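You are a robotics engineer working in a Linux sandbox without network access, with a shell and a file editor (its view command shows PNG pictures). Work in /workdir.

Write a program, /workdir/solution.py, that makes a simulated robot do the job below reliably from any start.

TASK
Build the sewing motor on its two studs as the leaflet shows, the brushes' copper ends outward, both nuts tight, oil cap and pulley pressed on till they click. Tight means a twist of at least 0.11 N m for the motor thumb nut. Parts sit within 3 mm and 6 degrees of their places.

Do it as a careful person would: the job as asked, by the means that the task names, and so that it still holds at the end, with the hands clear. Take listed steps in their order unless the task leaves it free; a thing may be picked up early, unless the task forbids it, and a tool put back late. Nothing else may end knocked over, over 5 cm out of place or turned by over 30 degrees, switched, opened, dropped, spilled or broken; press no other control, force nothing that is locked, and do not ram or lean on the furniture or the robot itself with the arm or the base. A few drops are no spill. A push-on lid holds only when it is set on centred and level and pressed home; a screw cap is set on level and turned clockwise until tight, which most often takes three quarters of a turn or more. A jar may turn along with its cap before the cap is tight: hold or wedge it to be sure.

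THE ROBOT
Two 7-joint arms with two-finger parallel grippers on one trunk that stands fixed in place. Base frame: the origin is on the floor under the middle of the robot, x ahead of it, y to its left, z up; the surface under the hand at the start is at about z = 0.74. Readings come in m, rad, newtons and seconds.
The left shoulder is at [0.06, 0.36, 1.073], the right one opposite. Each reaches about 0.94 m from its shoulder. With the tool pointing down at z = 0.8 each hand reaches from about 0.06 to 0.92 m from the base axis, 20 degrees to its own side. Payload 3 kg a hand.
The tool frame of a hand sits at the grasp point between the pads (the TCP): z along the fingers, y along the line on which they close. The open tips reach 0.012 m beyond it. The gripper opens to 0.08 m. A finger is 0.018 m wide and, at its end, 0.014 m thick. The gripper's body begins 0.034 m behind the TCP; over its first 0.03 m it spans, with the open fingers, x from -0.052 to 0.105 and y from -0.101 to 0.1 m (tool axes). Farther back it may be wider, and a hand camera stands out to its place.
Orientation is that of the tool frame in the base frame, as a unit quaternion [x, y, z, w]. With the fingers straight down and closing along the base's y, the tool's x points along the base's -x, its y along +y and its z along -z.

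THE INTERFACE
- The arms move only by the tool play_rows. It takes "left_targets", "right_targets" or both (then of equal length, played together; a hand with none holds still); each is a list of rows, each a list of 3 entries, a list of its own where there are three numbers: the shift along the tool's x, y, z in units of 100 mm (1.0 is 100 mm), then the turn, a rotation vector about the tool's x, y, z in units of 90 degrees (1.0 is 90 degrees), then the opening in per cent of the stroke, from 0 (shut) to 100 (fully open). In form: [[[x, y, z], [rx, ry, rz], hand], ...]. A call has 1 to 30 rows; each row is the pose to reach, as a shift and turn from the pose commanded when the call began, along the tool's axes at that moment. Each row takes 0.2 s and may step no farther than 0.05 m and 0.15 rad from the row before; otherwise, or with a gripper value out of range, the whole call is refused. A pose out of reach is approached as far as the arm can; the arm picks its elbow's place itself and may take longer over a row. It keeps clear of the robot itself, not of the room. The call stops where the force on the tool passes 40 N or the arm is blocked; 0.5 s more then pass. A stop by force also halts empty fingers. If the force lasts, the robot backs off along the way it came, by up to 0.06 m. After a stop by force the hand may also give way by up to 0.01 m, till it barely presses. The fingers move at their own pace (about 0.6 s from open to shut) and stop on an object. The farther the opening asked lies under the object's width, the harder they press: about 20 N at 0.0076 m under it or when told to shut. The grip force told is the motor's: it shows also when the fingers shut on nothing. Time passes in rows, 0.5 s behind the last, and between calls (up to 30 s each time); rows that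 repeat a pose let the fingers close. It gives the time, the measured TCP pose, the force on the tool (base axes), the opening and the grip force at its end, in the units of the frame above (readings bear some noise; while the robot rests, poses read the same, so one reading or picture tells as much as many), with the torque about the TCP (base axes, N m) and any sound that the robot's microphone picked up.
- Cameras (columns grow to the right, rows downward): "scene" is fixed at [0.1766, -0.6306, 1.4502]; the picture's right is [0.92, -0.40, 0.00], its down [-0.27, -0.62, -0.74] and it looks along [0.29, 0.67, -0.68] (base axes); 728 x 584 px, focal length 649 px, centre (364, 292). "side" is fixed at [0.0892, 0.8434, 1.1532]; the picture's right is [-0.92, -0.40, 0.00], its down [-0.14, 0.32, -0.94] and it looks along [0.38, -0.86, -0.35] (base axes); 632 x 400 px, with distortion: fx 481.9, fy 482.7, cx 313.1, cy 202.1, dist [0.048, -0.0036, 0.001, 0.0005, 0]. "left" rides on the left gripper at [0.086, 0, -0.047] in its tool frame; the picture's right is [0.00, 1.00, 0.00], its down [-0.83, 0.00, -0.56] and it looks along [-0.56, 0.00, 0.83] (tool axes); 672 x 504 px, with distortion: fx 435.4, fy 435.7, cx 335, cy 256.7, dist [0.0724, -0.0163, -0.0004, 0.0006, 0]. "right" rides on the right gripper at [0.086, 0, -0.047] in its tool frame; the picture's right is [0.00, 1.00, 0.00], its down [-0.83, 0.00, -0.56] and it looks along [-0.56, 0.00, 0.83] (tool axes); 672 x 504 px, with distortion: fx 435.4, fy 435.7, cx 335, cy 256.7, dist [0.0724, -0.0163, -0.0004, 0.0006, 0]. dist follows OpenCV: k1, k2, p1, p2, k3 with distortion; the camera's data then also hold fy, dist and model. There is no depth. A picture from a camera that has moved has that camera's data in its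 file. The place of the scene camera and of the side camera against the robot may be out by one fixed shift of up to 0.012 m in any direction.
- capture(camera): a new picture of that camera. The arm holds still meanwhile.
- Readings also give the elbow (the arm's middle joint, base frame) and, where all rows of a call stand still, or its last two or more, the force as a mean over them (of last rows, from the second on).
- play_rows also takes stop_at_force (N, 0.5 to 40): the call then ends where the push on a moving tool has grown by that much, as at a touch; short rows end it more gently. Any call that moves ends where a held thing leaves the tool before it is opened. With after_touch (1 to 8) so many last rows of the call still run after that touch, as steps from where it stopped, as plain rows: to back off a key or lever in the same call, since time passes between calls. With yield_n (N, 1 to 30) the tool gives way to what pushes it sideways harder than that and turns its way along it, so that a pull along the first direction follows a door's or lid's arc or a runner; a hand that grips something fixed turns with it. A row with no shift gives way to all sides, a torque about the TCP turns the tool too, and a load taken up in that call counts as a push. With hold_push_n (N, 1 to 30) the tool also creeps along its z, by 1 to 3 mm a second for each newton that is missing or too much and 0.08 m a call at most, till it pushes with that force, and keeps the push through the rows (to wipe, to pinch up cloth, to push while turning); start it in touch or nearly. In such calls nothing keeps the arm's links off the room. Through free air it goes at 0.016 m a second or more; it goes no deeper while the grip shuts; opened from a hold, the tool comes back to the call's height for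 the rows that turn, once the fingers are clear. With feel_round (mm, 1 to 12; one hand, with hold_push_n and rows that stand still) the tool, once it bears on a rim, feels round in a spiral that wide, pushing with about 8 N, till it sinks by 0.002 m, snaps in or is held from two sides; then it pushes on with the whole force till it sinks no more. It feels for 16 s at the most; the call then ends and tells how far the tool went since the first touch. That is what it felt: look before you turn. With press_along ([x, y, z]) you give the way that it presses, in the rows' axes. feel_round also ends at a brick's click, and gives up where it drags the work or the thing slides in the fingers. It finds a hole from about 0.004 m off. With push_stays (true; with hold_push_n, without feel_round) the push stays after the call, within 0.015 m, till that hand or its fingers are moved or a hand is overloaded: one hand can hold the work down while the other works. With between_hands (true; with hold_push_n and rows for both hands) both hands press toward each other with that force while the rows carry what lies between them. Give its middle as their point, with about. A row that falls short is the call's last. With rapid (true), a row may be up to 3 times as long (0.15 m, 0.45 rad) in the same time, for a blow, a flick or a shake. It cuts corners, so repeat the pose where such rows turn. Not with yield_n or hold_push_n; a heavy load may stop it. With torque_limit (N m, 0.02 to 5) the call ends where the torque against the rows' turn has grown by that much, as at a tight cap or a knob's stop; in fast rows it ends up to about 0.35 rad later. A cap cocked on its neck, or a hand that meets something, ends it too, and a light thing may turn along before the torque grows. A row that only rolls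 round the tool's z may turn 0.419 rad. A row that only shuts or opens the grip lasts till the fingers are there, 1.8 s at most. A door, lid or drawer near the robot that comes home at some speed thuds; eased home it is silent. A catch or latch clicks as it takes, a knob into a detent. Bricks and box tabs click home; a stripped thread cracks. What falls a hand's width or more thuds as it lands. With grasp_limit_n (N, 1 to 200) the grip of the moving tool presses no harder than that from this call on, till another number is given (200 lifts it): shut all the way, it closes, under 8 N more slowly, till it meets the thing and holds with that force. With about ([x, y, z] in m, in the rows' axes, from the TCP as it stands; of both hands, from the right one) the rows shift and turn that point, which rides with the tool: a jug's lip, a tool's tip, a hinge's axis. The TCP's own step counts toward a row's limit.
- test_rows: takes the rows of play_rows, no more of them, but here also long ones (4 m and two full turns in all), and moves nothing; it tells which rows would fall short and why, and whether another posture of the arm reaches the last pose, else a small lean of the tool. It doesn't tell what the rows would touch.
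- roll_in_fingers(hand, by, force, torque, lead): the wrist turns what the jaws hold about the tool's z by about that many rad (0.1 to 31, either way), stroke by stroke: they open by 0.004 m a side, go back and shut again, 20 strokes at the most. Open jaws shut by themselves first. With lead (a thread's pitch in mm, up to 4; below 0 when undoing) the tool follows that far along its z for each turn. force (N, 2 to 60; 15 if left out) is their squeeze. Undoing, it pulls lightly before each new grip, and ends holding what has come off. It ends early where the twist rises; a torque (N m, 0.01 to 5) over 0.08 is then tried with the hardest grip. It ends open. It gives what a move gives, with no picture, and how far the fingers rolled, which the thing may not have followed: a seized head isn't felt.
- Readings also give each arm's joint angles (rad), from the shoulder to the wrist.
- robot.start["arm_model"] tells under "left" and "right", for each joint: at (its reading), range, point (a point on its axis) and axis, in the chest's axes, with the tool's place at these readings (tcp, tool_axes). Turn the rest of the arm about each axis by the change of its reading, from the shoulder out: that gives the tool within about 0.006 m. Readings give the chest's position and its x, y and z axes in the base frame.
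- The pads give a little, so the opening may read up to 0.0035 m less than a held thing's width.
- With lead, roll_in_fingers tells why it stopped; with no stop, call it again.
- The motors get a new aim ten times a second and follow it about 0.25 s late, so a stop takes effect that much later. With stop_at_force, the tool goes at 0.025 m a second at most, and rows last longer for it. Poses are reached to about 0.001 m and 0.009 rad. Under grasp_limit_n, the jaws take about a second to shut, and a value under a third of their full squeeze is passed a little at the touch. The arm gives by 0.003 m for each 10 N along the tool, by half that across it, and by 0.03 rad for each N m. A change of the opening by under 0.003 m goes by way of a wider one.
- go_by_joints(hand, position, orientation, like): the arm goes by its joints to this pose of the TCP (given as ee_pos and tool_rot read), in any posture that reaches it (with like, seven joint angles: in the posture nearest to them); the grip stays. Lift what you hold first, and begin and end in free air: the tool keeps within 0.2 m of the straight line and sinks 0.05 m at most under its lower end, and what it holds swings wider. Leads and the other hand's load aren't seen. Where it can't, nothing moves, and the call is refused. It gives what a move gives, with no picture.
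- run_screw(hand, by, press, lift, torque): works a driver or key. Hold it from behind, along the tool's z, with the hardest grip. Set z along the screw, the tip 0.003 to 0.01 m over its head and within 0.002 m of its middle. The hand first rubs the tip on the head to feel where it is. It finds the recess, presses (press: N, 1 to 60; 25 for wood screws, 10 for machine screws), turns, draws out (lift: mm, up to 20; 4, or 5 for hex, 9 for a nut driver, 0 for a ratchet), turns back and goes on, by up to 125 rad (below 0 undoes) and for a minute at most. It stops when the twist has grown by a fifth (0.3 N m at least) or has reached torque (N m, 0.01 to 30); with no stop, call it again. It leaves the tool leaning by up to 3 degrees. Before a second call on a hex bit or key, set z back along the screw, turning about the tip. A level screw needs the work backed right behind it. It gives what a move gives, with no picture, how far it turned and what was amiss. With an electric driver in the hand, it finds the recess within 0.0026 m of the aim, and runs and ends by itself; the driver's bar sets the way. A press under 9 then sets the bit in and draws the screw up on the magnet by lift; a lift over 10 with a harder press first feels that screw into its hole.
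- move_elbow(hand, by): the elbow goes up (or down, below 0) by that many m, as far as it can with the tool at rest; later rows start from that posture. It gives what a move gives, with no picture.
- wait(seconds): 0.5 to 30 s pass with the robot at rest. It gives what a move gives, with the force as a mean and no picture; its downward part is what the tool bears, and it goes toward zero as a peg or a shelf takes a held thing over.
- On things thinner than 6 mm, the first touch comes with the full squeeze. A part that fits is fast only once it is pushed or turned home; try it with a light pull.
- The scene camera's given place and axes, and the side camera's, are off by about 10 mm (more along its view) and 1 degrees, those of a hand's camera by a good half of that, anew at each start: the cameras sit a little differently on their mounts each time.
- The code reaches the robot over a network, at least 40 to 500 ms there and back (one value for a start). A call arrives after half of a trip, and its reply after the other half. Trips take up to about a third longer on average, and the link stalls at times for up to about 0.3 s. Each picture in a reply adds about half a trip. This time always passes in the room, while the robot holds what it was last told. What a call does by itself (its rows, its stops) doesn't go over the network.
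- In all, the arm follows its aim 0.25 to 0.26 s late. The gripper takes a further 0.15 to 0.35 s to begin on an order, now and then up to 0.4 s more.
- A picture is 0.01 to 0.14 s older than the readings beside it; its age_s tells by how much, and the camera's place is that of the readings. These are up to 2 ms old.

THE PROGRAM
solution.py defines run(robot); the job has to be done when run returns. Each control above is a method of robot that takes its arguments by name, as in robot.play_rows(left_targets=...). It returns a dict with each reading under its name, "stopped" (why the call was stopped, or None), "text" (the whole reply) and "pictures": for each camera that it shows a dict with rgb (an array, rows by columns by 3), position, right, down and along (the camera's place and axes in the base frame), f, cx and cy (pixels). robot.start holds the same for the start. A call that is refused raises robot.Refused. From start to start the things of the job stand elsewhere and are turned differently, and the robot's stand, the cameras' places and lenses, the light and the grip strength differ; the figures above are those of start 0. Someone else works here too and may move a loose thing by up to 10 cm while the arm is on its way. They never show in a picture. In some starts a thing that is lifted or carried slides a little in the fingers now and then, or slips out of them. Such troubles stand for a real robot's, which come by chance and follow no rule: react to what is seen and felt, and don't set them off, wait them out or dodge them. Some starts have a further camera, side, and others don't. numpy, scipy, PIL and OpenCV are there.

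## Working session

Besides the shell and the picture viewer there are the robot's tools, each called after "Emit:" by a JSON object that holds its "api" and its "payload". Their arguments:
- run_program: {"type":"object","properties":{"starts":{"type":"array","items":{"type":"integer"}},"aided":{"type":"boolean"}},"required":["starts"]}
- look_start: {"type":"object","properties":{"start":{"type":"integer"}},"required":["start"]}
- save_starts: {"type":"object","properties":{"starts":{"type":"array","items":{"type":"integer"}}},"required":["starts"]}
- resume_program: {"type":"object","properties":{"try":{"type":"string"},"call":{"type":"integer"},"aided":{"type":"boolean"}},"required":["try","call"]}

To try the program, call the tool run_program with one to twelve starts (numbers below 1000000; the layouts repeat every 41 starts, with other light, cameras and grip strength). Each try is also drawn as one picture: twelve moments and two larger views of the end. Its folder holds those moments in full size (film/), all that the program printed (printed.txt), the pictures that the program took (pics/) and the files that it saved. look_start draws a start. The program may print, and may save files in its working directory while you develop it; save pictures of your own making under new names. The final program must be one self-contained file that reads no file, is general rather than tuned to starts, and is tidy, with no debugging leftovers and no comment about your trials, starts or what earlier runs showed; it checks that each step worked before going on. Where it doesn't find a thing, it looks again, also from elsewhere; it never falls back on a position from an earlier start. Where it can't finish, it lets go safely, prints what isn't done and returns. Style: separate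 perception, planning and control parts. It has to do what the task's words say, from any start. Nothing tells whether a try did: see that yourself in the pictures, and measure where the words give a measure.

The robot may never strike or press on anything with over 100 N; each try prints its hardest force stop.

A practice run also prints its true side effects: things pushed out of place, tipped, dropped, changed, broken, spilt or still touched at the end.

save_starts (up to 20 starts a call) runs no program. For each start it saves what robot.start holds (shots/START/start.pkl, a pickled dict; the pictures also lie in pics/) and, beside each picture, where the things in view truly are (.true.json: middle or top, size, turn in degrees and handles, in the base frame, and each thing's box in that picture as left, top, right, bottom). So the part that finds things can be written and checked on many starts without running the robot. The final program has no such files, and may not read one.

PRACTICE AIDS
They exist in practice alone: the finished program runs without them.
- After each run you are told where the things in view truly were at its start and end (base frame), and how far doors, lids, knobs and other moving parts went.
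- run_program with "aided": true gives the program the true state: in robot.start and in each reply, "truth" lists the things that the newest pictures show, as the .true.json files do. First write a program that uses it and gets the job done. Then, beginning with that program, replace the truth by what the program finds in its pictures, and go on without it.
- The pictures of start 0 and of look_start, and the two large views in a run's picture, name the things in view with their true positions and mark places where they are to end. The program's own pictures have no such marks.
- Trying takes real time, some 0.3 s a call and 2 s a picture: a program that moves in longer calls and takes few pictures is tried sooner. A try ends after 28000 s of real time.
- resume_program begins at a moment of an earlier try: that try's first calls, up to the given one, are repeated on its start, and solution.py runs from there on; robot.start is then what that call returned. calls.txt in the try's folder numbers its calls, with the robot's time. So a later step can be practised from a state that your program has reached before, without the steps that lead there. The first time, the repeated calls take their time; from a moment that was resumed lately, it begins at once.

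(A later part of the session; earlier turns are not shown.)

Emit:
{"api": "run_program", "payload": {"starts": [124,125,126,127,128,131,141,142,143,151,155,160], "aided": true}}

```text
start 124: the program ran to its end; ended at 259 s after 190 calls; force stops 0; side effects: none; picture: runs/026_start124/film.png
truly, at the start (base frame, m): lower end shield middle [0.615, 0.039, 0.825], turned -105.0 degrees; bearing bush middle [0.435, 0.208, 0.759], turned 88.0 degrees; felt oil wick middle [0.48, 0.226, 0.761], turned -90.0 degrees; bearing bush middle [0.541, 0.133, 0.759], turned 129.0 degrees; felt oil wick middle [0.48, -0.146, 0.761], turned -90.0 degrees; brush plate middle [0.575, 0.381, 0.76], turned 105.0 degrees; carbon brush middle [0.696, 0.088, 0.758], turned -107.0 degrees; carbon brush middle [0.553, 0.201, 0.758], turned 12.0 degrees; field stack middle [0.465, 0.415, 0.776], turned 162.0 degrees; armature middle [0.48, 0.171, 0.769], turned -111.0 degrees; cooling fan middle [0.56, -0.085, 0.762], turned -90.0 degrees; thrust washer middle [0.56, -0.155, 0.763], turned -90.0 degrees; upper end shield middle [0.65, -0.18, 0.764], turned -168.0 degrees; stud sleeve middle [0.48, -0.21, 0.761], turned -90.0 degrees; stud sleeve middle [0.48, -0.27, 0.761], turned -90.0 degrees; oil cap middle [0.455, 0.1, 0.757], turned -1.0 degrees
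truly, at the end (base frame, m): lower end shield middle [0.615, 0.039, 0.825], turned -105.0 degrees; bearing bush middle [0.612, -0.289, 0.759], turned 43.0 degrees; felt oil wick middle [0.48, 0.226, 0.761], turned -90.0 degrees; bearing bush middle [0.572, -0.229, 0.759], turned 89.0 degrees; felt oil wick middle [0.48, -0.146, 0.761], turned -90.0 degrees; brush plate middle [0.575, 0.381, 0.76], turned 105.0 degrees; carbon brush middle [0.696, 0.088, 0.758], turned -107.0 degrees; carbon brush middle [0.553, 0.201, 0.758], turned 12.0 degrees; field stack middle [0.465, 0.415, 0.776], turned 162.0 degrees; armature middle [0.48, 0.171, 0.769], turned -111.0 degrees; cooling fan middle [0.56, -0.085, 0.762], turned -90.0 degrees; thrust washer middle [0.56, -0.155, 0.763], turned -90.0 degrees; upper end shield middle [0.65, -0.18, 0.764], turned -168.0 degrees; stud sleeve middle [0.48, -0.21, 0.761], turned -90.0 degrees; stud sleeve middle [0.48, -0.27, 0.761], turned -90.0 degrees; oil cap middle [0.455, 0.1, 0.757], turned -1.0 degrees
moved [-0.1 -0.1  0. ]
BUG Traceback (most recent call last):
  File "solution.py", line 2582, in g
    try: return f(*a, **k)
                ~^^^^^^^^^
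  File "solution.py", line 2546, in g
    r = f(*a, **k)
  File "solution.py", line 2455, in attempt
    return self.transfer(plan_step(self.room, self.bench.arms, self.motor, step, self.bench.loose(step.kind)), step)
           ~~~~~~~~~~~~~^^^^^^^^^^^^^^^^^^^^^^^^^^^^^^^^^^^^^^^^^^^^^^^^^^^^^^^^^^^^^^^^^^^^^^^^^^^^^^^^^^^^^^^^^^^^
  File "solution.py", line 2400, in transfer
    if self.take(plan):
       ~~~~~~~~~^^^^^^
  File "solution.py", line 2212, in take
    self.close_on(arm, found, pick, plan.hold)
    ~~~~~~~~~~~~~^^^^^^^^^^^^^^^^^^^^^^^^^^^^^
  File "solution.py", line 2232, in close_on
    arm.load.in_hand = measure_gripped(arm.look(), part, hold.askew)
                       ~~~~~~~~~~~~~~~^^^^^^^^^^^^^^^^^^^^^^^^^^^^^^
  File "solution.py", line 2547, in g
    if after: after(r, *a, **k)
              ~~~~~^^^^^^^^^^^^
  File "solution.py", line 2572, in <lambda>
    wrapf(G, 'measure_gripped', after=lambda r, v, p, *a: print('  gripped w%.1f' % (v.opening * 1e3), 'in hand', mm(r[:3, 3]), 'vs', mm((inverse(v.tool) @ p.pose)[:3, 3]), 'm%.2f' % edge_merit([v], Part(p.kind, v.tool @ r)), 'grip', D.last[v.camera.side + '_grasp_force'], terr(Part(p.kind, v.tool @ r))))
                                                                                                                                                                                                                                          ~~~~~~^^^^^^^^^^^^^^^^^^^^^^^^^^^^^^^^
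KeyError: 'right_grasp_force'

[ 181  247] lower bush: bug
[ 182  249]   > set_down
[ 185  251]   load m0.41 w14.4  truth-[ 0.1 -0.   0.1] tilt0
[ 187  254]     . play_rows z21.6 F [-0.2  0.   0. ] T [ 0.03 -0.02 -0.03] stopped in row 5 (right hand): FORCE;  lies on the row's line, as far along as t
[ 190  259] Not done: the lower bush isn't fitted; the lower wick isn't fitted; the brush plate isn't fitted; the first brush isn't fitted; the second brush isn't fitted; the field stack isn't fitted; the armature isn't fitted; the fan isn't fitted; the thrust washer isn't fitted; the upper shield isn't fitted; the upper bush isn't fitted; the upper wick isn't fitted; the oil cap isn't fitted; the first sleeve isn't fitted; the second sleeve isn't fitted; the first nut isn't fitted; the second nut isn't fitted; the pulley isn't fitted
[ 190  259] END real 444 cpu 38

start 125: the program ran to its end; ended at 264 s after 185 calls; force stops 0; side effects: none; picture: runs/026_start125/film.png
truly, at the start (base frame, m): lower end shield middle [0.53, 0.034, 0.825], turned -87.0 degrees; bearing bush middle [0.242, -0.029, 0.747], turned 160.0 degrees; felt oil wick middle [0.33, 0.176, 0.761], turned -90.0 degrees; bearing bush middle [0.332, -0.044, 0.759], turned 73.0 degrees; felt oil wick middle [0.33, -0.196, 0.761], turned -90.0 degrees; brush plate middle [0.334, 0.037, 0.76], turned 54.0 degrees; carbon brush middle [0.404, 0.105, 0.758], turned 34.0 degrees; carbon brush middle [0.441, 0.061, 0.758], turned 46.0 degrees; field stack middle [0.545, 0.274, 0.776], turned 18.0 degrees; armature middle [0.384, 0.225, 0.769], turned -111.0 degrees; cooling fan middle [0.41, -0.135, 0.762], turned -90.0 degrees; thrust washer middle [0.41, -0.205, 0.763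], turned -90.0 degrees; upper end shield middle [0.595, -0.343, 0.76], turned 85.0 degrees; stud sleeve middle [0.33, -0.26, 0.761], turned -90.0 degrees; stud sleeve middle [0.33, -0.32, 0.761], turned -90.0 degrees; oil cap middle [0.329, -0.393, 0.757], turned 8.0 degrees
truly, at the end (base frame, m): lower end shield middle [0.53, 0.034, 0.825], turned -86.0 degrees; bearing bush middle [0.501, -0.16, 0.759], turned 115.0 degrees; felt oil wick middle [0.33, 0.176, 0.761], turned -90.0 degrees; bearing bush middle [0.362, -0.059, 0.759], turned 42.0 degrees; felt oil wick middle [0.33, -0.196, 0.761], turned -90.0 degrees; brush plate middle [0.334, 0.037, 0.76], turned 54.0 degrees; carbon brush middle [0.404, 0.105, 0.758], turned 34.0 degrees; carbon brush middle [0.441, 0.061, 0.758], turned 46.0 degrees; field stack middle [0.545, 0.274, 0.776], turned 18.0 degrees; armature middle [0.384, 0.225, 0.769], turned -111.0 degrees; cooling fan middle [0.41, -0.135, 0.762], turned -90.0 degrees; thrust washer middle [0.41, -0.205, 0.763], turned -90.0 degrees; upper end shield middle [0.595, -0.343, 0.76], turned 85.0 degrees; stud sleeve middle [0.33, -0.26, 0.761], turned -90.0 degrees; stud sleeve middle [0.33, -0.32, 0.761], turned -90.0 degrees; oil cap middle [0.329, -0.393, 0.757], turned 8.0 degrees
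 2: left [-0.4  0.3]
BUG Traceback (most recent call last):
  File "solution.py", line 2582, in g
    try: return f(*a, **k)
                ~^^^^^^^^^
  File "solution.py", line 2546, in g
    r = f(*a, **k)
  File "solution.py", line 2455, in attempt
    return self.transfer(plan_step(self.room, self.bench.arms, self.motor, step, self.bench.loose(step.kind)), step)
           ~~~~~~~~~~~~~^^^^^^^^^^^^^^^^^^^^^^^^^^^^^^^^^^^^^^^^^^^^^^^^^^^^^^^^^^^^^^^^^^^^^^^^^^^^^^^^^^^^^^^^^^^^
  File "solution.py", line 2400, in transfer
    if self.take(plan):
       ~~~~~~~~~^^^^^^
  File "solution.py", line 2212, in take
    self.close_on(arm, found, pick, plan.hold)
    ~~~~~~~~~~~~~^^^^^^^^^^^^^^^^^^^^^^^^^^^^^
  File "solution.py", line 2232, in close_on
    arm.load.in_hand = measure_gripped(arm.look(), part, hold.askew)
                       ~~~~~~~~~~~~~~~^^^^^^^^^^^^^^^^^^^^^^^^^^^^^^
  File "solution.py", line 2547, in g
    if after: after(r, *a, **k)
              ~~~~~^^^^^^^^^^^^
  File "solution.py", line 2572, in <lambda>
    wrapf(G, 'measure_gripped', after=lambda r, v, p, *a: print('  gripped w%.1f' % (v.opening * 1e3), 'in hand', mm(r[:3, 3]), 'vs', mm((inverse(v.tool) @ p.pose)[:3, 3]), 'm%.2f' % edge_merit([v], Part(p.kind, v.tool @ r)), 'grip', D.last[v.camera.side + '_grasp_force'], terr(Part(p.kind, v.tool @ r))))
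                                                                                                                                                                                                                                          ~~~~~~^^^^^^^^^^^^^^^^^^^^^^^^^^^^^^^^
KeyError: 'right_grasp_force'

[ 176  250] lower bush: bug
[ 177  252]   > set_down
[ 180  255]   load m0.39 w14.7  truth-[-0.1 -0.2  0.3] tilt180
[ 182  258]     . play_rows z20.6 F [-0.9 -0.3 -0.8] T [-0.03  0.01  0.04] stopped in row 5 (right hand): FORCE;  lies on the row's line, as far along as t
[ 185  264] Not done: the lower bush isn't fitted; the lower wick isn't fitted; the brush plate isn't fitted; the first brush isn't fitted; the second brush isn't fitted; the field stack isn't fitted; the armature isn't fitted; the fan isn't fitted; the thrust washer isn't fitted; the upper shield isn't fitted; the upper bush isn't fitted; the upper wick isn't fitted; the oil cap isn't fitted; the first sleeve isn't fitted; the second sleeve isn't fitted; the first nut isn't fitted; the second nut isn't fitted; the pulley isn't fitted
[ 185  264] END real 406 cpu 42

start 126: the program ran to its end; ended at 271 s after 192 calls; force stops 0; side effects: none; picture: runs/026_start126/film.png
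truly, at the start (base frame, m): lower end shield middle [0.336, -0.004, 0.825], turned -16.0 degrees; bearing bush middle [0.284, -0.113, 0.759], turned 43.0 degrees; felt oil wick middle [0.33, 0.176, 0.761], turned -90.0 degrees; bearing bush middle [0.471, 0.171, 0.759], turned 29.0 degrees; felt oil wick middle [0.33, -0.196, 0.761], turned -90.0 degrees; brush plate middle [0.445, 0.346, 0.76], turned -95.0 degrees; carbon brush middle [0.243, 0.169, 0.746], turned 103.0 degrees; carbon brush middle [0.543, 0.045, 0.758], turned -9.0 degrees; field stack middle [0.482, -0.026, 0.776], turned 72.0 degrees; armature middle [0.519, 0.31, 0.77], turned -96.0 degrees; cooling fan middle [0.41, -0.135, 0.762], turned -90.0 degrees; thrust washer middle [0.41, -0.205, 0.763], turned -90.0 degrees; upper end shield middle [0.528, -0.14, 0.764], turned 95.0 degrees; stud sleeve middle [0.33, -0.26, 0.761], turned -90.0 degrees; stud sleeve middle [0.33, -0.32, 0.761], turned -90.0 degrees; oil cap middle [0.254, -0.34, 0.751], turned -69.0 degrees
truly, at the end (base frame, m): lower end shield middle [0.336, -0.004, 0.825], turned -16.0 degrees; bearing bush middle [0.482, 0.101, 0.759], turned 71.0 degrees; felt oil wick middle [0.33, 0.176, 0.761], turned -90.0 degrees; bearing bush middle [0.442, 0.162, 0.759], turned 14.0 degrees; felt oil wick middle [0.33, -0.196, 0.761], turned -90.0 degrees; brush plate middle [0.445, 0.346, 0.76], turned -95.0 degrees; carbon brush middle [0.243, 0.169, 0.746], turned 103.0 degrees; carbon brush middle [0.543, 0.045, 0.758], turned -9.0 degrees; field stack middle [0.482, -0.026, 0.776], turned 72.0 degrees; armature middle [0.519, 0.312, 0.769], turned -95.0 degrees; cooling fan middle [0.41, -0.135, 0.762], turned -90.0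 degrees; thrust washer middle [0.41, -0.205, 0.763], turned -90.0 degrees; upper end shield middle [0.528, -0.14, 0.764], turned 95.0 degrees; stud sleeve middle [0.33, -0.26, 0.761], turned -90.0 degrees; stud sleeve middle [0.33, -0.32, 0.761], turned -90.0 degrees; oil cap middle [0.254, -0.34, 0.751], turned -68.0 degrees
k(), part, hold.askew)
                       ~~~~~~~~~~~~~~~^^^^^^^^^^^^^^^^^^^^^^^^^^^^^^
  File "solution.py", line 2547, in g
    if after: after(r, *a, **k)
              ~~~~~^^^^^^^^^^^^
  File "solution.py", line 2572, in <lambda>
    wrapf(G, 'measure_gripped', after=lambda r, v, p, *a: print('  gripped w%.1f' % (v.opening * 1e3), 'in hand', mm(r[:3, 3]), 'vs', mm((inverse(v.tool) @ p.pose)[:3, 3]), 'm%.2f' % edge_merit([v], Part(p.kind, v.tool @ r)), 'grip', D.last[v.camera.side + '_grasp_force'], terr(Part(p.kind, v.tool @ r))))
                                                                                                                                                                                                                                          ~~~~~~^^^^^^^^^^^^^^^^^^^^^^^^^^^^^^^^
KeyError: 'left_grasp_force'

[ 183  258] lower bush: bug
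[ 184  259]     . play_rows z71.6 F [0.7 0.6 0.3] T [-0.01  0.    0.  ]  head pan, tilt: [-0.068, 0.979]
[ 184  259]   > set_down
[ 185  260]     . go_by_joints z61.4 F [-0.9  0.2 -0.7] T [0.02 0.01 0.03]  head pan, tilt: [-0.068, 0.979]
[ 186  262]     . wait z378.3 F [-0.1  0.6  0.4] T [ 0.04  0.01 -0.02]  head pan, tilt: [-0.068, 0.979]
[ 187  262]   load m0.61 w14.4 SLID [-1.4 -0.6  0.9] 1.0 deg truth-[-0.7  1.8  0.6] tilt1
[ 188  263]     . play_rows z41.1 F [-0.6  0.  -0.8] T [-0.01  0.04 -0.01]  head pan, tilt: [-0.068, 0.979]
[ 189  265]     . play_rows z21.2 F [0.7 0.2 0.8] T [ 0.01  0.01 -0.05] stopped in row 5 (left hand): FORCE;  lies on the row's line, as far along as th head pan, tilt: [-0.068, 0.979]
[ 190  266]     . play_rows z21.2 F [ 0.  -0.9  0.4] T [-0.03 -0.03  0.01]  head pan, tilt: [-0.068, 0.979]
[ 191  268]     . play_rows z63.1 F [ 0.   0.2 -0.5] T [-0.02  0.04 -0.01]  head pan, tilt: [-0.068, 0.979]
[ 192  271]     . go_by_joints z377.6 F [0.5 0.1 0.2] T [-0.02  0.02 -0.01]  head pan, tilt: [-0.068, 0.979]
[ 192  271] Not done: the lower bush isn't fitted; the lower wick isn't fitted; the brush plate isn't fitted; the first brush isn't fitted; the second brush isn't fitted; the field stack isn't fitted; the armature isn't fitted; the fan isn't fitted; the thrust washer isn't fitted; the upper shield isn't fitted; the upper bush isn't fitted; the upper wick isn't fitted; the oil cap isn't fitted; the first sleeve isn't fitted; the second sleeve isn't fitted; the first nut isn't fitted; the second nut isn't fitted; the pulley isn't fitted
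[ 192  271] END real 489 cpu 59

start 127: the program ran to its end; ended at 151 s after 86 calls; force stops 0; side effects: none; picture: runs/026_start127/film.png
truly, at the start (base frame, m): lower end shield middle [0.479, 0.072, 0.825], turned -36.0 degrees; bearing bush middle [0.338, 0.501, 0.748], turned 180.0 degrees; felt oil wick middle [0.33, 0.276, 0.761], turned -90.0 degrees; bearing bush middle [0.237, 0.274, 0.747], turned -26.0 degrees; felt oil wick middle [0.33, -0.096, 0.761], turned -90.0 degrees; brush plate middle [0.482, -0.08, 0.76], turned -82.0 degrees; carbon brush middle [0.291, 0.136, 0.758], turned -111.0 degrees; carbon brush middle [0.464, 0.425, 0.758], turned 72.0 degrees; field stack middle [0.401, 0.216, 0.776], turned 129.0 degrees; armature middle [0.413, 0.406, 0.769], turned -34.0 degrees; cooling fan middle [0.41, -0.035, 0.762], turned -90.0 degrees; thrust washer middle [0.41, -0.105, 0.763], turned -90.0 degrees; upper end shield middle [0.595, -0.232, 0.76], turned 126.0 degrees; stud sleeve middle [0.33, -0.16, 0.761], turned -90.0 degrees; stud sleeve middle [0.33, -0.22, 0.761], turned -90.0 degrees; oil cap middle [0.369, 0.037, 0.757], turned 139.0 degrees
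truly, at the end (base frame, m): lower end shield middle [0.479, 0.072, 0.825], turned -36.0 degrees; bearing bush middle [0.338, 0.501, 0.748], turned 180.0 degrees; felt oil wick middle [0.33, 0.276, 0.761], turned -90.0 degrees; bearing bush middle [0.237, 0.274, 0.747], turned -26.0 degrees; felt oil wick middle [0.33, -0.096, 0.761], turned -90.0 degrees; brush plate middle [0.482, -0.08, 0.76], turned -82.0 degrees; carbon brush middle [0.291, 0.136, 0.758], turned -111.0 degrees; carbon brush middle [0.464, 0.425, 0.758], turned 72.0 degrees; field stack middle [0.401, 0.216, 0.776], turned 129.0 degrees; armature middle [0.413, 0.406, 0.769], turned -34.0 degrees; cooling fan middle [0.41, -0.035, 0.762], turned -90.0 degrees; thrust washer middle [0.41, -0.105, 0.763], turned -90.0 degrees; upper end shield middle [0.595, -0.232, 0.76], turned 126.0 degrees; stud sleeve middle [0.33, -0.16, 0.761], turned -90.0 degrees; stud sleeve middle [0.33, -0.22, 0.761], turned -90.0 degrees; oil cap middle [0.369, 0.037, 0.757], turned 139.0 degrees
0.08,  0.76, -1.93]), 'orientation': array([ 1.  ,  0.04, -0.02,  0.02])}
[  77  138] lower bush: the right arm refused a move: it found no way there; nothing moved
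[  77  138] == lower bush real 266
[  77  138]   plan right bearing bush lean -0 head -120 c0.4 open+14  
[  78  138] REFUSED go_by_joints it found no way there; nothing moved {'position': array([0.24, 0.27, 0.81]), 'like': array([ 1.3 ,  0.69, -0.  ,  1.77,  0.  ,  0.68,  0.25]), 'orientation': array([-0.5 ,  0.87, -0.  ,  0.  ])}
[  79  138] REFUSED go_by_joints it found no way there; nothing moved {'position': array([0.25, 0.26, 0.82]), 'like': array([ 1.2 ,  0.66,  0.08,  1.78, -0.05,  0.73, -1.07]), 'orientation': array([ 0.93, -0.38, -0.01,  0.02])}
[  80  138] REFUSED go_by_joints it found no way there; nothing moved {'position': array([0.26, 0.26, 0.83]), 'like': array([ 1.15,  0.65,  0.12,  1.78, -0.08,  0.76, -1.73]), 'orientation': array([ 1.  , -0.05, -0.01,  0.02])}
[  80  138] lower bush: the right arm refused a move: it found no way there; nothing moved
[  80  138] == lower bush real 268
[  80  138]   plan right bearing bush lean -0 head -165 c0.5 open+14  
[  81  138] REFUSED go_by_joints it found no way there; nothing moved {'position': array([0.24, 0.27, 0.81]), 'like': array([ 1.3 ,  0.69, -0.  ,  1.77,  0.  ,  0.68,  1.04]), 'orientation': array([-0.13,  0.99,  0.  ,  0.  ])}
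[  82  138] REFUSED go_by_joints it found no way there; nothing moved {'position': array([0.25, 0.26, 0.82]), 'like': array([ 1.2 ,  0.66,  0.08,  1.78, -0.05,  0.73, -0.68]), 'orientation': array([ 0.84, -0.55, -0.  ,  0.02])}
[  83  138] REFUSED go_by_joints it found no way there; nothing moved {'position': array([0.26, 0.26, 0.83]), 'like': array([ 1.14,  0.65,  0.12,  1.78, -0.08,  0.76, -1.54]), 'orientation': array([ 0.99, -0.15, -0.01,  0.02])}
[  83  138] lower bush: the right arm refused a move: it found no way there; nothing moved
[  86  151] Not done: the lower bush isn't fitted; the lower wick isn't fitted; the brush plate isn't fitted; the first brush isn't fitted; the second brush isn't fitted; the field stack isn't fitted; the armature isn't fitted; the fan isn't fitted; the thrust washer isn't fitted; the upper shield isn't fitted; the upper bush isn't fitted; the upper wick isn't fitted; the oil cap isn't fitted; the first sleeve isn't fitted; the second sleeve isn't fitted; the first nut isn't fitted; the second nut isn't fitted; the pulley isn't fitted
[  86  151] END real 277 cpu 35

start 128: the program ran to its end; ended at 275 s after 185 calls; force stops 0; side effects: none; picture: runs/026_start128/film.png
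truly, at the start (base frame, m): lower end shield middle [0.416, 0.08, 0.825], turned 29.0 degrees; bearing bush middle [0.513, 0.303, 0.759], turned 23.0 degrees; felt oil wick middle [0.33, 0.276, 0.761], turned -90.0 degrees; bearing bush middle [0.454, -0.017, 0.759], turned -23.0 degrees; felt oil wick middle [0.33, -0.096, 0.761], turned -90.0 degrees; brush plate middle [0.259, 0.426, 0.757], turned 23.0 degrees; carbon brush middle [0.506, 0.335, 0.758], turned -57.0 degrees; carbon brush middle [0.362, 0.473, 0.758], turned -46.0 degrees; field stack middle [0.255, 0.162, 0.773], turned 155.0 degrees; armature middle [0.474, 0.442, 0.769], turned 146.0 degrees; cooling fan middle [0.41, -0.035, 0.762], turned -90.0 degrees; thrust washer middle [0.41, -0.105, 0.763], turned -90.0 degrees; upper end shield middle [0.419, -0.196, 0.764], turned -90.0 degrees; stud sleeve middle [0.33, -0.16, 0.761], turned -90.0 degrees; stud sleeve middle [0.33, -0.22, 0.761], turned -90.0 degrees; oil cap middle [0.365, -0.305, 0.757], turned 106.0 degrees
truly, at the end (base frame, m): lower end shield middle [0.416, 0.08, 0.825], turned 29.0 degrees; bearing bush middle [0.482, -0.099, 0.759], turned -6.0 degrees; felt oil wick middle [0.33, 0.276, 0.761], turned -90.0 degrees; bearing bush middle [0.462, 0.262, 0.759], turned 7.0 degrees; felt oil wick middle [0.33, -0.096, 0.761], turned -90.0 degrees; brush plate middle [0.259, 0.426, 0.757], turned 23.0 degrees; carbon brush middle [0.506, 0.335, 0.758], turned -57.0 degrees; carbon brush middle [0.362, 0.473, 0.758], turned -46.0 degrees; field stack middle [0.255, 0.162, 0.773], turned 155.0 degrees; armature middle [0.474, 0.442, 0.769], turned 146.0 degrees; cooling fan middle [0.41, -0.035, 0.762], turned -90.0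 degrees; thrust washer middle [0.41, -0.105, 0.763], turned -90.0 degrees; upper end shield middle [0.419, -0.196, 0.764], turned -90.0 degrees; stud sleeve middle [0.33, -0.16, 0.761], turned -90.0 degrees; stud sleeve middle [0.33, -0.22, 0.761], turned -90.0 degrees; oil cap middle [0.365, -0.305, 0.757], turned 106.0 degrees

BUG Traceback (most recent call last):
  File "solution.py", line 2582, in g
    try: return f(*a, **k)
                ~^^^^^^^^^
  File "solution.py", line 2546, in g
    r = f(*a, **k)
  File "solution.py", line 2455, in attempt
    return self.transfer(plan_step(self.room, self.bench.arms, self.motor, step, self.bench.loose(step.kind)), step)
           ~~~~~~~~~~~~~^^^^^^^^^^^^^^^^^^^^^^^^^^^^^^^^^^^^^^^^^^^^^^^^^^^^^^^^^^^^^^^^^^^^^^^^^^^^^^^^^^^^^^^^^^^^
  File "solution.py", line 2400, in transfer
    if self.take(plan):
       ~~~~~~~~~^^^^^^
  File "solution.py", line 2212, in take
    self.close_on(arm, found, pick, plan.hold)
    ~~~~~~~~~~~~~^^^^^^^^^^^^^^^^^^^^^^^^^^^^^
  File "solution.py", line 2232, in close_on
    arm.load.in_hand = measure_gripped(arm.look(), part, hold.askew)
                       ~~~~~~~~~~~~~~~^^^^^^^^^^^^^^^^^^^^^^^^^^^^^^
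  File "solution.py", line 2547, in g
    if after: after(r, *a, **k)
              ~~~~~^^^^^^^^^^^^
  File "solution.py", line 2572, in <lambda>
    wrapf(G, 'measure_gripped', after=lambda r, v, p, *a: print('  gripped w%.1f' % (v.opening * 1e3), 'in hand', mm(r[:3, 3]), 'vs', mm((inverse(v.tool) @ p.pose)[:3, 3]), 'm%.2f' % edge_merit([v], Part(p.kind, v.tool @ r)), 'grip', D.last[v.camera.side + '_grasp_force'], terr(Part(p.kind, v.tool @ r))))
                                                                                                                                                                                                                                          ~~~~~~^^^^^^^^^^^^^^^^^^^^^^^^^^^^^^^^
KeyError: 'left_grasp_force'

[ 176  263] lower bush: bug
[ 177  265]   > set_down
[ 180  267]   load m0.60 w14.8 SLID [-0.7 -0.2  0. ] 0.0 deg truth-[0.3 0.8 0.4] tilt0
[ 182  270]     . play_rows z21.0 F [-0.2  0.4  0.3] T [0.02 0.02 0.02] stopped in row 5 (left hand): FORCE;  lies on the row's line, as far along as th
[ 185  275] Not done: the lower bush isn't fitted; the lower wick isn't fitted; the brush plate isn't fitted; the first brush isn't fitted; the second brush isn't fitted; the field stack isn't fitted; the armature isn't fitted; the fan isn't fitted; the thrust washer isn't fitted; the upper shield isn't fitted; the upper bush isn't fitted; the upper wick isn't fitted; the oil cap isn't fitted; the first sleeve isn't fitted; the second sleeve isn't fitted; the first nut isn't fitted; the second nut isn't fitted; the pulley isn't fitted
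[ 185  275] END real 448 cpu 47

start 131: the program ran to its end; ended at 281 s after 196 calls; force stops 0; side effects: none; picture: runs/026_start131/film.png
truly, at the start (base frame, m): lower end shield middle [0.498, 0.084, 0.825], turned -100.0 degrees; bearing bush middle [0.379, 0.068, 0.759], turned -15.0 degrees; felt oil wick middle [0.38, 0.226, 0.761], turned -90.0 degrees; bearing bush middle [0.423, -0.008, 0.759], turned 34.0 degrees; felt oil wick middle [0.38, -0.146, 0.761], turned -90.0 degrees; brush plate middle [0.346, -0.04, 0.76], turned -81.0 degrees; carbon brush middle [0.304, 0.395, 0.746], turned 28.0 degrees; carbon brush middle [0.455, 0.357, 0.758], turned -156.0 degrees; field stack middle [0.448, 0.279, 0.776], turned 0.0 degrees; armature middle [0.48, 0.405, 0.769], turned -93.0 degrees; cooling fan middle [0.46, -0.085, 0.762], turned -90.0 degrees; thrust washer middle [0.46, -0.155, 0.763], turned -90.0 degrees; upper end shield middle [0.583, -0.069, 0.764], turned 90.0 degrees; stud sleeve middle [0.38, -0.21, 0.761], turned -90.0 degrees; stud sleeve middle [0.38, -0.27, 0.761], turned -90.0 degrees; oil cap middle [0.324, -0.241, 0.757], turned -129.0 degrees
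truly, at the end (base frame, m): lower end shield middle [0.498, 0.084, 0.825], turned -100.0 degrees; bearing bush middle [0.491, -0.229, 0.759], turned -75.0 degrees; felt oil wick middle [0.38, 0.226, 0.761], turned -90.0 degrees; bearing bush middle [0.531, -0.149, 0.759], turned 31.0 degrees; felt oil wick middle [0.38, -0.146, 0.761], turned -90.0 degrees; brush plate middle [0.346, -0.04, 0.76], turned -81.0 degrees; carbon brush middle [0.304, 0.395, 0.746], turned 28.0 degrees; carbon brush middle [0.455, 0.357, 0.758], turned -156.0 degrees; field stack middle [0.448, 0.279, 0.776], turned 0.0 degrees; armature middle [0.48, 0.405, 0.769], turned -93.0 degrees; cooling fan middle [0.46, -0.085, 0.762], turned -90.0 degrees; thrust washer middle [0.46, -0.155, 0.763], turned -90.0 degrees; upper end shield middle [0.583, -0.069, 0.764], turned 90.0 degrees; stud sleeve middle [0.38, -0.21, 0.761], turned -90.0 degrees; stud sleeve middle [0.38, -0.27, 0.761], turned -90.0 degrees; oil cap middle [0.324, -0.241, 0.757], turned -128.0 degrees
 Traceback (most recent call last):
  File "solution.py", line 2582, in g
    try: return f(*a, **k)
                ~^^^^^^^^^
  File "solution.py", line 2546, in g
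    r = f(*a, **k)
  File "solution.py", line 2455, in attempt
    return self.transfer(plan_step(self.room, self.bench.arms, self.motor, step, self.bench.loose(step.kind)), step)
           ~~~~~~~~~~~~~^^^^^^^^^^^^^^^^^^^^^^^^^^^^^^^^^^^^^^^^^^^^^^^^^^^^^^^^^^^^^^^^^^^^^^^^^^^^^^^^^^^^^^^^^^^^
  File "solution.py", line 2400, in transfer
    if self.take(plan):
       ~~~~~~~~~^^^^^^
  File "solution.py", line 2212, in take
    self.close_on(arm, found, pick, plan.hold)
    ~~~~~~~~~~~~~^^^^^^^^^^^^^^^^^^^^^^^^^^^^^
  File "solution.py", line 2232, in close_on
    arm.load.in_hand = measure_gripped(arm.look(), part, hold.askew)
                       ~~~~~~~~~~~~~~~^^^^^^^^^^^^^^^^^^^^^^^^^^^^^^
  File "solution.py", line 2547, in g
    if after: after(r, *a, **k)
              ~~~~~^^^^^^^^^^^^
  File "solution.py", line 2572, in <lambda>
    wrapf(G, 'measure_gripped', after=lambda r, v, p, *a: print('  gripped w%.1f' % (v.opening * 1e3), 'in hand', mm(r[:3, 3]), 'vs', mm((inverse(v.tool) @ p.pose)[:3, 3]), 'm%.2f' % edge_merit([v], Part(p.kind, v.tool @ r)), 'grip', D.last[v.camera.side + '_grasp_force'], terr(Part(p.kind, v.tool @ r))))
                                                                                                                                                                                                                                          ~~~~~~^^^^^^^^^^^^^^^^^^^^^^^^^^^^^^^^
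KeyError: 'right_grasp_force'

[ 187  268] lower bush: bug
[ 188  270]   > set_down
[ 191  272]   load m0.63 w14.7 SLID [-0.6 -0.4  0. ] 0.0 deg truth-[-0.8  0.1  0.8] tilt0
[ 193  276]     . play_rows z21.4 F [ 0.3  0.2 -0.1] T [0.01 0.   0.03] stopped in row 5 (right hand): FORCE;  lies on the row's line, as far along as t
[ 196  281] Not done: the lower bush isn't fitted; the lower wick isn't fitted; the brush plate isn't fitted; the first brush isn't fitted; the second brush isn't fitted; the field stack isn't fitted; the armature isn't fitted; the fan isn't fitted; the thrust washer isn't fitted; the upper shield isn't fitted; the upper bush isn't fitted; the upper wick isn't fitted; the oil cap isn't fitted; the first sleeve isn't fitted; the second sleeve isn't fitted; the first nut isn't fitted; the second nut isn't fitted; the pulley isn't fitted
[ 196  281] END real 484 cpu 52

start 141: the program ran to its end; ended at 308 s after 183 calls; force stops 0; side effects: none; picture: runs/026_start141/film.png
truly, at the start (base frame, m): lower end shield middle [0.455, -0.06, 0.825], turned -90.0 degrees; bearing bush middle [0.354, 0.163, 0.759], turned -165.0 degrees; felt oil wick middle [0.33, 0.126, 0.761], turned -90.0 degrees; bearing bush middle [0.309, -0.122, 0.759], turned -77.0 degrees; felt oil wick middle [0.33, -0.246, 0.761], turned -90.0 degrees; brush plate middle [0.338, 0.252, 0.76], turned 170.0 degrees; carbon brush middle [0.253, 0.281, 0.746], turned 178.0 degrees; carbon brush middle [0.562, 0.027, 0.758], turned -102.0 degrees; field stack middle [0.259, -0.053, 0.774], turned 27.0 degrees; armature middle [0.415, 0.279, 0.77], turned -54.0 degrees; cooling fan middle [0.41, -0.185, 0.762], turned -90.0 degrees; thrust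 washer middle [0.41, -0.255, 0.763], turned -90.0 degrees; upper end shield middle [0.494, -0.195, 0.764], turned 113.0 degrees; stud sleeve middle [0.33, -0.31, 0.761], turned -90.0 degrees; stud sleeve middle [0.33, -0.37, 0.761], turned -90.0 degrees; oil cap middle [0.473, -0.447, 0.757], turned 94.0 degrees
truly, at the end (base frame, m): lower end shield middle [0.455, -0.06, 0.825], turned -90.0 degrees; bearing bush middle [0.422, 0.132, 0.759], turned 179.0 degrees; felt oil wick middle [0.33, 0.126, 0.761], turned -90.0 degrees; bearing bush middle [0.503, 0.131, 0.759], turned -32.0 degrees; felt oil wick middle [0.33, -0.246, 0.761], turned -90.0 degrees; brush plate middle [0.338, 0.252, 0.76], turned 170.0 degrees; carbon brush middle [0.253, 0.281, 0.746], turned 178.0 degrees; carbon brush middle [0.562, 0.027, 0.758], turned -102.0 degrees; field stack middle [0.259, -0.053, 0.774], turned 27.0 degrees; armature middle [0.414, 0.281, 0.77], turned -52.0 degrees; cooling fan middle [0.41, -0.185, 0.762], turned -90.0 degrees; thrust washer middle [0.41, -0.255, 0.763], turned -90.0 degrees; upper end shield middle [0.494, -0.195, 0.764], turned 113.0 degrees; stud sleeve middle [0.33, -0.31, 0.761], turned -90.0 degrees; stud sleeve middle [0.33, -0.37, 0.761], turned -90.0 degrees; oil cap middle [0.473, -0.447, 0.757], turned 94.0 degrees

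BUG Traceback (most recent call last):
  File "solution.py", line 2582, in g
    try: return f(*a, **k)
                ~^^^^^^^^^
  File "solution.py", line 2546, in g
    r = f(*a, **k)
  File "solution.py", line 2455, in attempt
    return self.transfer(plan_step(self.room, self.bench.arms, self.motor, step, self.bench.loose(step.kind)), step)
           ~~~~~~~~~~~~~^^^^^^^^^^^^^^^^^^^^^^^^^^^^^^^^^^^^^^^^^^^^^^^^^^^^^^^^^^^^^^^^^^^^^^^^^^^^^^^^^^^^^^^^^^^^
  File "solution.py", line 2400, in transfer
    if self.take(plan):
       ~~~~~~~~~^^^^^^
  File "solution.py", line 2212, in take
    self.close_on(arm, found, pick, plan.hold)
    ~~~~~~~~~~~~~^^^^^^^^^^^^^^^^^^^^^^^^^^^^^
  File "solution.py", line 2232, in close_on
    arm.load.in_hand = measure_gripped(arm.look(), part, hold.askew)
                       ~~~~~~~~~~~~~~~^^^^^^^^^^^^^^^^^^^^^^^^^^^^^^
  File "solution.py", line 2547, in g
    if after: after(r, *a, **k)
              ~~~~~^^^^^^^^^^^^
  File "solution.py", line 2572, in <lambda>
    wrapf(G, 'measure_gripped', after=lambda r, v, p, *a: print('  gripped w%.1f' % (v.opening * 1e3), 'in hand', mm(r[:3, 3]), 'vs', mm((inverse(v.tool) @ p.pose)[:3, 3]), 'm%.2f' % edge_merit([v], Part(p.kind, v.tool @ r)), 'grip', D.last[v.camera.side + '_grasp_force'], terr(Part(p.kind, v.tool @ r))))
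                                                                                                                                                                                                                                          ~~~~~~^^^^^^^^^^^^^^^^^^^^^^^^^^^^^^^^
KeyError: 'left_grasp_force'

[ 174  293] lower bush: bug
[ 175  295]   > set_down
[ 178  298]   load m0.52 w14.5 SLID [-0.7 -0.4  0. ] 0.0 deg truth-[1.4 0.7 0.1] tilt0
[ 180  302]     . play_rows z20.0 F [0.  0.6 0.1] T [ 0.01 -0.02  0.04] stopped in row 5 (left hand): FORCE;  lies on the row's line, as far along as th
[ 183  308] Not done: the lower bush isn't fitted; the lower wick isn't fitted; the brush plate isn't fitted; the first brush isn't fitted; the second brush isn't fitted; the field stack isn't fitted; the armature isn't fitted; the fan isn't fitted; the thrust washer isn't fitted; the upper shield isn't fitted; the upper bush isn't fitted; the upper wick isn't fitted; the oil cap isn't fitted; the first sleeve isn't fitted; the second sleeve isn't fitted; the first nut isn't fitted; the second nut isn't fitted; the pulley isn't fitted
[ 183  308] END real 516 cpu 53

start 142: the program ran to its end; ended at 348 s after 189 calls; force stops 0; side effects: none; picture: runs/026_start142/film.png
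truly, at the start (base frame, m): lower end shield middle [0.387, 0.068, 0.825], turned 70.0 degrees; bearing bush middle [0.289, -0.053, 0.759], turned -101.0 degrees; felt oil wick middle [0.33, 0.226, 0.761], turned -90.0 degrees; bearing bush middle [0.531, 0.141, 0.759], turned -101.0 degrees; felt oil wick middle [0.33, -0.146, 0.761], turned -90.0 degrees; brush plate middle [0.441, 0.232, 0.76], turned -100.0 degrees; carbon brush middle [0.382, 0.179, 0.758], turned -158.0 degrees; carbon brush middle [0.249, 0.161, 0.743], turned 46.0 degrees; field stack middle [0.49, 0.389, 0.776], turned -7.0 degrees; armature middle [0.352, 0.375, 0.769], turned 63.0 degrees; cooling fan middle [0.41, -0.085, 0.762], turned -90.0 degrees; thrust washer middle [0.41, -0.155, 0.763], turned -90.0 degrees; upper end shield middle [0.578, -0.275, 0.764], turned -136.0 degrees; stud sleeve middle [0.33, -0.21, 0.761], turned -90.0 degrees; stud sleeve middle [0.33, -0.27, 0.761], turned -90.0 degrees; oil cap middle [0.468, -0.157, 0.757], turned 75.0 degrees
truly, at the end (base frame, m): lower end shield middle [0.387, 0.068, 0.825], turned 70.0 degrees; bearing bush middle [0.481, -0.31, 0.759], turned -179.0 degrees; felt oil wick middle [0.33, 0.226, 0.761], turned -90.0 degrees; bearing bush middle [0.483, -0.229, 0.759], turned -155.0 degrees; felt oil wick middle [0.33, -0.146, 0.761], turned -90.0 degrees; brush plate middle [0.441, 0.232, 0.76], turned -100.0 degrees; carbon brush middle [0.382, 0.179, 0.758], turned -158.0 degrees; carbon brush middle [0.249, 0.161, 0.743], turned 46.0 degrees; field stack middle [0.49, 0.389, 0.776], turned -7.0 degrees; armature middle [0.352, 0.375, 0.769], turned 63.0 degrees; cooling fan middle [0.41, -0.085, 0.762], turned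 -90.0 degrees; thrust washer middle [0.41, -0.155, 0.763], turned -90.0 degrees; upper end shield middle [0.578, -0.275, 0.764], turned -136.0 degrees; stud sleeve middle [0.33, -0.21, 0.761], turned -90.0 degrees; stud sleeve middle [0.33, -0.27, 0.761], turned -90.0 degrees; oil cap middle [0.468, -0.157, 0.757], turned 75.0 degrees
in 1: left [ 0.2 -0.3]
BUG Traceback (most recent call last):
  File "solution.py", line 2582, in g
    try: return f(*a, **k)
                ~^^^^^^^^^
  File "solution.py", line 2546, in g
    r = f(*a, **k)
  File "solution.py", line 2455, in attempt
    return self.transfer(plan_step(self.room, self.bench.arms, self.motor, step, self.bench.loose(step.kind)), step)
           ~~~~~~~~~~~~~^^^^^^^^^^^^^^^^^^^^^^^^^^^^^^^^^^^^^^^^^^^^^^^^^^^^^^^^^^^^^^^^^^^^^^^^^^^^^^^^^^^^^^^^^^^^
  File "solution.py", line 2400, in transfer
    if self.take(plan):
       ~~~~~~~~~^^^^^^
  File "solution.py", line 2212, in take
    self.close_on(arm, found, pick, plan.hold)
    ~~~~~~~~~~~~~^^^^^^^^^^^^^^^^^^^^^^^^^^^^^
  File "solution.py", line 2232, in close_on
    arm.load.in_hand = measure_gripped(arm.look(), part, hold.askew)
                       ~~~~~~~~~~~~~~~^^^^^^^^^^^^^^^^^^^^^^^^^^^^^^
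  File "solution.py", line 2547, in g
    if after: after(r, *a, **k)
              ~~~~~^^^^^^^^^^^^
  File "solution.py", line 2572, in <lambda>
    wrapf(G, 'measure_gripped', after=lambda r, v, p, *a: print('  gripped w%.1f' % (v.opening * 1e3), 'in hand', mm(r[:3, 3]), 'vs', mm((inverse(v.tool) @ p.pose)[:3, 3]), 'm%.2f' % edge_merit([v], Part(p.kind, v.tool @ r)), 'grip', D.last[v.camera.side + '_grasp_force'], terr(Part(p.kind, v.tool @ r))))
                                                                                                                                                                                                                                          ~~~~~~^^^^^^^^^^^^^^^^^^^^^^^^^^^^^^^^
KeyError: 'right_grasp_force'

[ 180  331] lower bush: bug
[ 181  334]   > set_down
[ 184  337]   load m0.45 w14.5  truth-[ 0.1 -0.2  0.3] tilt0
[ 186  342]     . play_rows z20.9 F [-0.4 -0.2 -0.4] T [ 0.01 -0.03  0.03] stopped in row 5 (right hand): FORCE;  lies on the row's line, as far along as t
[ 189  348] Not done: the lower bush isn't fitted; the lower wick isn't fitted; the brush plate isn't fitted; the first brush isn't fitted; the second brush isn't fitted; the field stack isn't fitted; the armature isn't fitted; the fan isn't fitted; the thrust washer isn't fitted; the upper shield isn't fitted; the upper bush isn't fitted; the upper wick isn't fitted; the oil cap isn't fitted; the first sleeve isn't fitted; the second sleeve isn't fitted; the first nut isn't fitted; the second nut isn't fitted; the pulley isn't fitted
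[ 189  348] END real 564 cpu 64

start 143: the program ran to its end; ended at 307 s after 182 calls; force stops 0; side effects: none; picture: runs/026_start143/film.png
truly, at the start (base frame, m): lower end shield middle [0.386, 0.072, 0.825], turned 63.0 degrees; bearing bush middle [0.287, 0.01, 0.759], turned -170.0 degrees; felt oil wick middle [0.33, 0.226, 0.761], turned -90.0 degrees; bearing bush middle [0.526, -0.274, 0.759], turned -2.0 degrees; felt oil wick middle [0.33, -0.146, 0.761], turned -90.0 degrees; brush plate middle [0.272, 0.359, 0.76], turned -178.0 degrees; carbon brush middle [0.344, 0.323, 0.758], turned -104.0 degrees; carbon brush middle [0.568, 0.247, 0.758], turned -34.0 degrees; field stack middle [0.499, 0.154, 0.776], turned 2.0 degrees; armature middle [0.538, 0.3, 0.769], turned -147.0 degrees; cooling fan middle [0.41, -0.085, 0.762], turned -90.0 degrees; thrust washer middle [0.41, -0.155, 0.763], turned -90.0 degrees; upper end shield middle [0.513, 0.051, 0.764], turned -40.0 degrees; stud sleeve middle [0.33, -0.21, 0.761], turned -90.0 degrees; stud sleeve middle [0.33, -0.27, 0.761], turned -90.0 degrees; oil cap middle [0.353, -0.351, 0.757], turned 170.0 degrees
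truly, at the end (base frame, m): lower end shield middle [0.386, 0.072, 0.825], turned 63.0 degrees; bearing bush middle [0.502, -0.089, 0.759], turned 145.0 degrees; felt oil wick middle [0.33, 0.226, 0.761], turned -90.0 degrees; bearing bush middle [0.481, -0.169, 0.759], turned -11.0 degrees; felt oil wick middle [0.33, -0.146, 0.761], turned -90.0 degrees; brush plate middle [0.272, 0.359, 0.76], turned -178.0 degrees; carbon brush middle [0.344, 0.323, 0.758], turned -104.0 degrees; carbon brush middle [0.568, 0.247, 0.758], turned -34.0 degrees; field stack middle [0.499, 0.154, 0.776], turned 2.0 degrees; armature middle [0.538, 0.3, 0.769], turned -147.0 degrees; cooling fan middle [0.41, -0.085, 0.762], turned -90.0 degrees; thrust washer middle [0.41, -0.155, 0.763], turned -90.0 degrees; upper end shield middle [0.513, 0.051, 0.764], turned -40.0 degrees; stud sleeve middle [0.33, -0.21, 0.761], turned -90.0 degrees; stud sleeve middle [0.33, -0.27, 0.761], turned -90.0 degrees; oil cap middle [0.353, -0.351, 0.757], turned 170.0 degrees
moved [ 0.7 -0.3  0. ]
BUG Traceback (most recent call last):
  File "solution.py", line 2582, in g
    try: return f(*a, **k)
                ~^^^^^^^^^
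  File "solution.py", line 2546, in g
    r = f(*a, **k)
  File "solution.py", line 2455, in attempt
    return self.transfer(plan_step(self.room, self.bench.arms, self.motor, step, self.bench.loose(step.kind)), step)
           ~~~~~~~~~~~~~^^^^^^^^^^^^^^^^^^^^^^^^^^^^^^^^^^^^^^^^^^^^^^^^^^^^^^^^^^^^^^^^^^^^^^^^^^^^^^^^^^^^^^^^^^^^
  File "solution.py", line 2400, in transfer
    if self.take(plan):
       ~~~~~~~~~^^^^^^
  File "solution.py", line 2212, in take
    self.close_on(arm, found, pick, plan.hold)
    ~~~~~~~~~~~~~^^^^^^^^^^^^^^^^^^^^^^^^^^^^^
  File "solution.py", line 2232, in close_on
    arm.load.in_hand = measure_gripped(arm.look(), part, hold.askew)
                       ~~~~~~~~~~~~~~~^^^^^^^^^^^^^^^^^^^^^^^^^^^^^^
  File "solution.py", line 2547, in g
    if after: after(r, *a, **k)
              ~~~~~^^^^^^^^^^^^
  File "solution.py", line 2572, in <lambda>
    wrapf(G, 'measure_gripped', after=lambda r, v, p, *a: print('  gripped w%.1f' % (v.opening * 1e3), 'in hand', mm(r[:3, 3]), 'vs', mm((inverse(v.tool) @ p.pose)[:3, 3]), 'm%.2f' % edge_merit([v], Part(p.kind, v.tool @ r)), 'grip', D.last[v.camera.side + '_grasp_force'], terr(Part(p.kind, v.tool @ r))))
                                                                                                                                                                                                                                          ~~~~~~^^^^^^^^^^^^^^^^^^^^^^^^^^^^^^^^
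KeyError: 'right_grasp_force'

[ 173  292] lower bush: bug
[ 174  294]   > set_down
[ 177  297]   load m0.51 w14.7  truth-[-0.2 -0.1 -0.2] tilt0
[ 179  301]     . play_rows z21.1 F [ 0.4 -0.5 -0.2] T [ 0.04  0.03 -0.03] stopped in row 5 (right hand): FORCE;  lies on the row's line, as far along as t
[ 182  307] Not done: the lower bush isn't fitted; the lower wick isn't fitted; the brush plate isn't fitted; the first brush isn't fitted; the second brush isn't fitted; the field stack isn't fitted; the armature isn't fitted; the fan isn't fitted; the thrust washer isn't fitted; the upper shield isn't fitted; the upper bush isn't fitted; the upper wick isn't fitted; the oil cap isn't fitted; the first sleeve isn't fitted; the second sleeve isn't fitted; the first nut isn't fitted; the second nut isn't fitted; the pulley isn't fitted
[ 182  307] END real 498 cpu 47

start 151: the program ran to its end; ended at 298 s after 183 calls; force stops 0; side effects: none; picture: runs/026_start151/film.png
truly, at the start (base frame, m): lower end shield middle [0.715, -0.049, 0.825], turned -99.0 degrees; bearing bush middle [0.538, 0.129, 0.759], turned -114.0 degrees; felt oil wick middle [0.58, 0.126, 0.761], turned -90.0 degrees; bearing bush middle [0.7, -0.414, 0.759], turned -173.0 degrees; felt oil wick middle [0.58, -0.246, 0.761], turned -90.0 degrees; brush plate middle [0.649, 0.114, 0.76], turned -100.0 degrees; carbon brush middle [0.678, 0.297, 0.758], turned -90.0 degrees; carbon brush middle [0.81, 0.155, 0.758], turned -134.0 degrees; field stack middle [0.549, 0.223, 0.776], turned 39.0 degrees; armature middle [0.632, 0.282, 0.769], turned -122.0 degrees; cooling fan middle [0.66, -0.185, 0.762], turned -90.0 degrees; thrust washer middle [0.66, -0.255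, 0.763], turned -90.0 degrees; upper end shield middle [0.579, -0.125, 0.764], turned 1.0 degrees; stud sleeve middle [0.58, -0.31, 0.761], turned -90.0 degrees; stud sleeve middle [0.58, -0.37, 0.761], turned -90.0 degrees; oil cap middle [0.524, -0.293, 0.757], turned 82.0 degrees
truly, at the end (base frame, m): lower end shield middle [0.715, -0.049, 0.825], turned -99.0 degrees; bearing bush middle [0.712, -0.388, 0.759], turned -176.0 degrees; felt oil wick middle [0.58, 0.126, 0.761], turned -90.0 degrees; bearing bush middle [0.673, -0.329, 0.759], turned -156.0 degrees; felt oil wick middle [0.58, -0.246, 0.761], turned -90.0 degrees; brush plate middle [0.649, 0.114, 0.76], turned -100.0 degrees; carbon brush middle [0.678, 0.297, 0.758], turned -90.0 degrees; carbon brush middle [0.81, 0.155, 0.758], turned -134.0 degrees; field stack middle [0.549, 0.223, 0.776], turned 39.0 degrees; armature middle [0.632, 0.282, 0.769], turned -122.0 degrees; cooling fan middle [0.66, -0.185, 0.762], turned -90.0 degrees; thrust washer middle [0.66, -0.255, 0.763], turned -90.0 degrees; upper end shield middle [0.579, -0.125, 0.764], turned 1.0 degrees; stud sleeve middle [0.58, -0.31, 0.761], turned -90.0 degrees; stud sleeve middle [0.58, -0.37, 0.761], turned -90.0 degrees; oil cap middle [0.524, -0.293, 0.757], turned 82.0 degrees
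t0 moved [-0.5 -0.8  0. ]
BUG Traceback (most recent call last):
  File "solution.py", line 2582, in g
    try: return f(*a, **k)
                ~^^^^^^^^^
  File "solution.py", line 2546, in g
    r = f(*a, **k)
  File "solution.py", line 2455, in attempt
    return self.transfer(plan_step(self.room, self.bench.arms, self.motor, step, self.bench.loose(step.kind)), step)
           ~~~~~~~~~~~~~^^^^^^^^^^^^^^^^^^^^^^^^^^^^^^^^^^^^^^^^^^^^^^^^^^^^^^^^^^^^^^^^^^^^^^^^^^^^^^^^^^^^^^^^^^^^
  File "solution.py", line 2400, in transfer
    if self.take(plan):
       ~~~~~~~~~^^^^^^
  File "solution.py", line 2212, in take
    self.close_on(arm, found, pick, plan.hold)
    ~~~~~~~~~~~~~^^^^^^^^^^^^^^^^^^^^^^^^^^^^^
  File "solution.py", line 2232, in close_on
    arm.load.in_hand = measure_gripped(arm.look(), part, hold.askew)
                       ~~~~~~~~~~~~~~~^^^^^^^^^^^^^^^^^^^^^^^^^^^^^^
  File "solution.py", line 2547, in g
    if after: after(r, *a, **k)
              ~~~~~^^^^^^^^^^^^
  File "solution.py", line 2572, in <lambda>
    wrapf(G, 'measure_gripped', after=lambda r, v, p, *a: print('  gripped w%.1f' % (v.opening * 1e3), 'in hand', mm(r[:3, 3]), 'vs', mm((inverse(v.tool) @ p.pose)[:3, 3]), 'm%.2f' % edge_merit([v], Part(p.kind, v.tool @ r)), 'grip', D.last[v.camera.side + '_grasp_force'], terr(Part(p.kind, v.tool @ r))))
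                                                                                                                                                                                                                                          ~~~~~~^^^^^^^^^^^^^^^^^^^^^^^^^^^^^^^^
KeyError: 'right_grasp_force'

[ 174  284] lower bush: bug
[ 175  286]   > set_down
[ 178  288]   load m0.38 w14.4  truth-[-0.2 -0.   0.4] tilt0
[ 180  292]     . play_rows z21.7 F [1.  0.  0.7] T [-0.02  0.02 -0.01] stopped in row 5 (right hand): FORCE;  lies on the row's line, as far along as t
[ 183  298] Not done: the lower bush isn't fitted; the lower wick isn't fitted; the brush plate isn't fitted; the first brush isn't fitted; the second brush isn't fitted; the field stack isn't fitted; the armature isn't fitted; the fan isn't fitted; the thrust washer isn't fitted; the upper shield isn't fitted; the upper bush isn't fitted; the upper wick isn't fitted; the oil cap isn't fitted; the first sleeve isn't fitted; the second sleeve isn't fitted; the first nut isn't fitted; the second nut isn't fitted; the pulley isn't fitted
[ 183  298] END real 486 cpu 44

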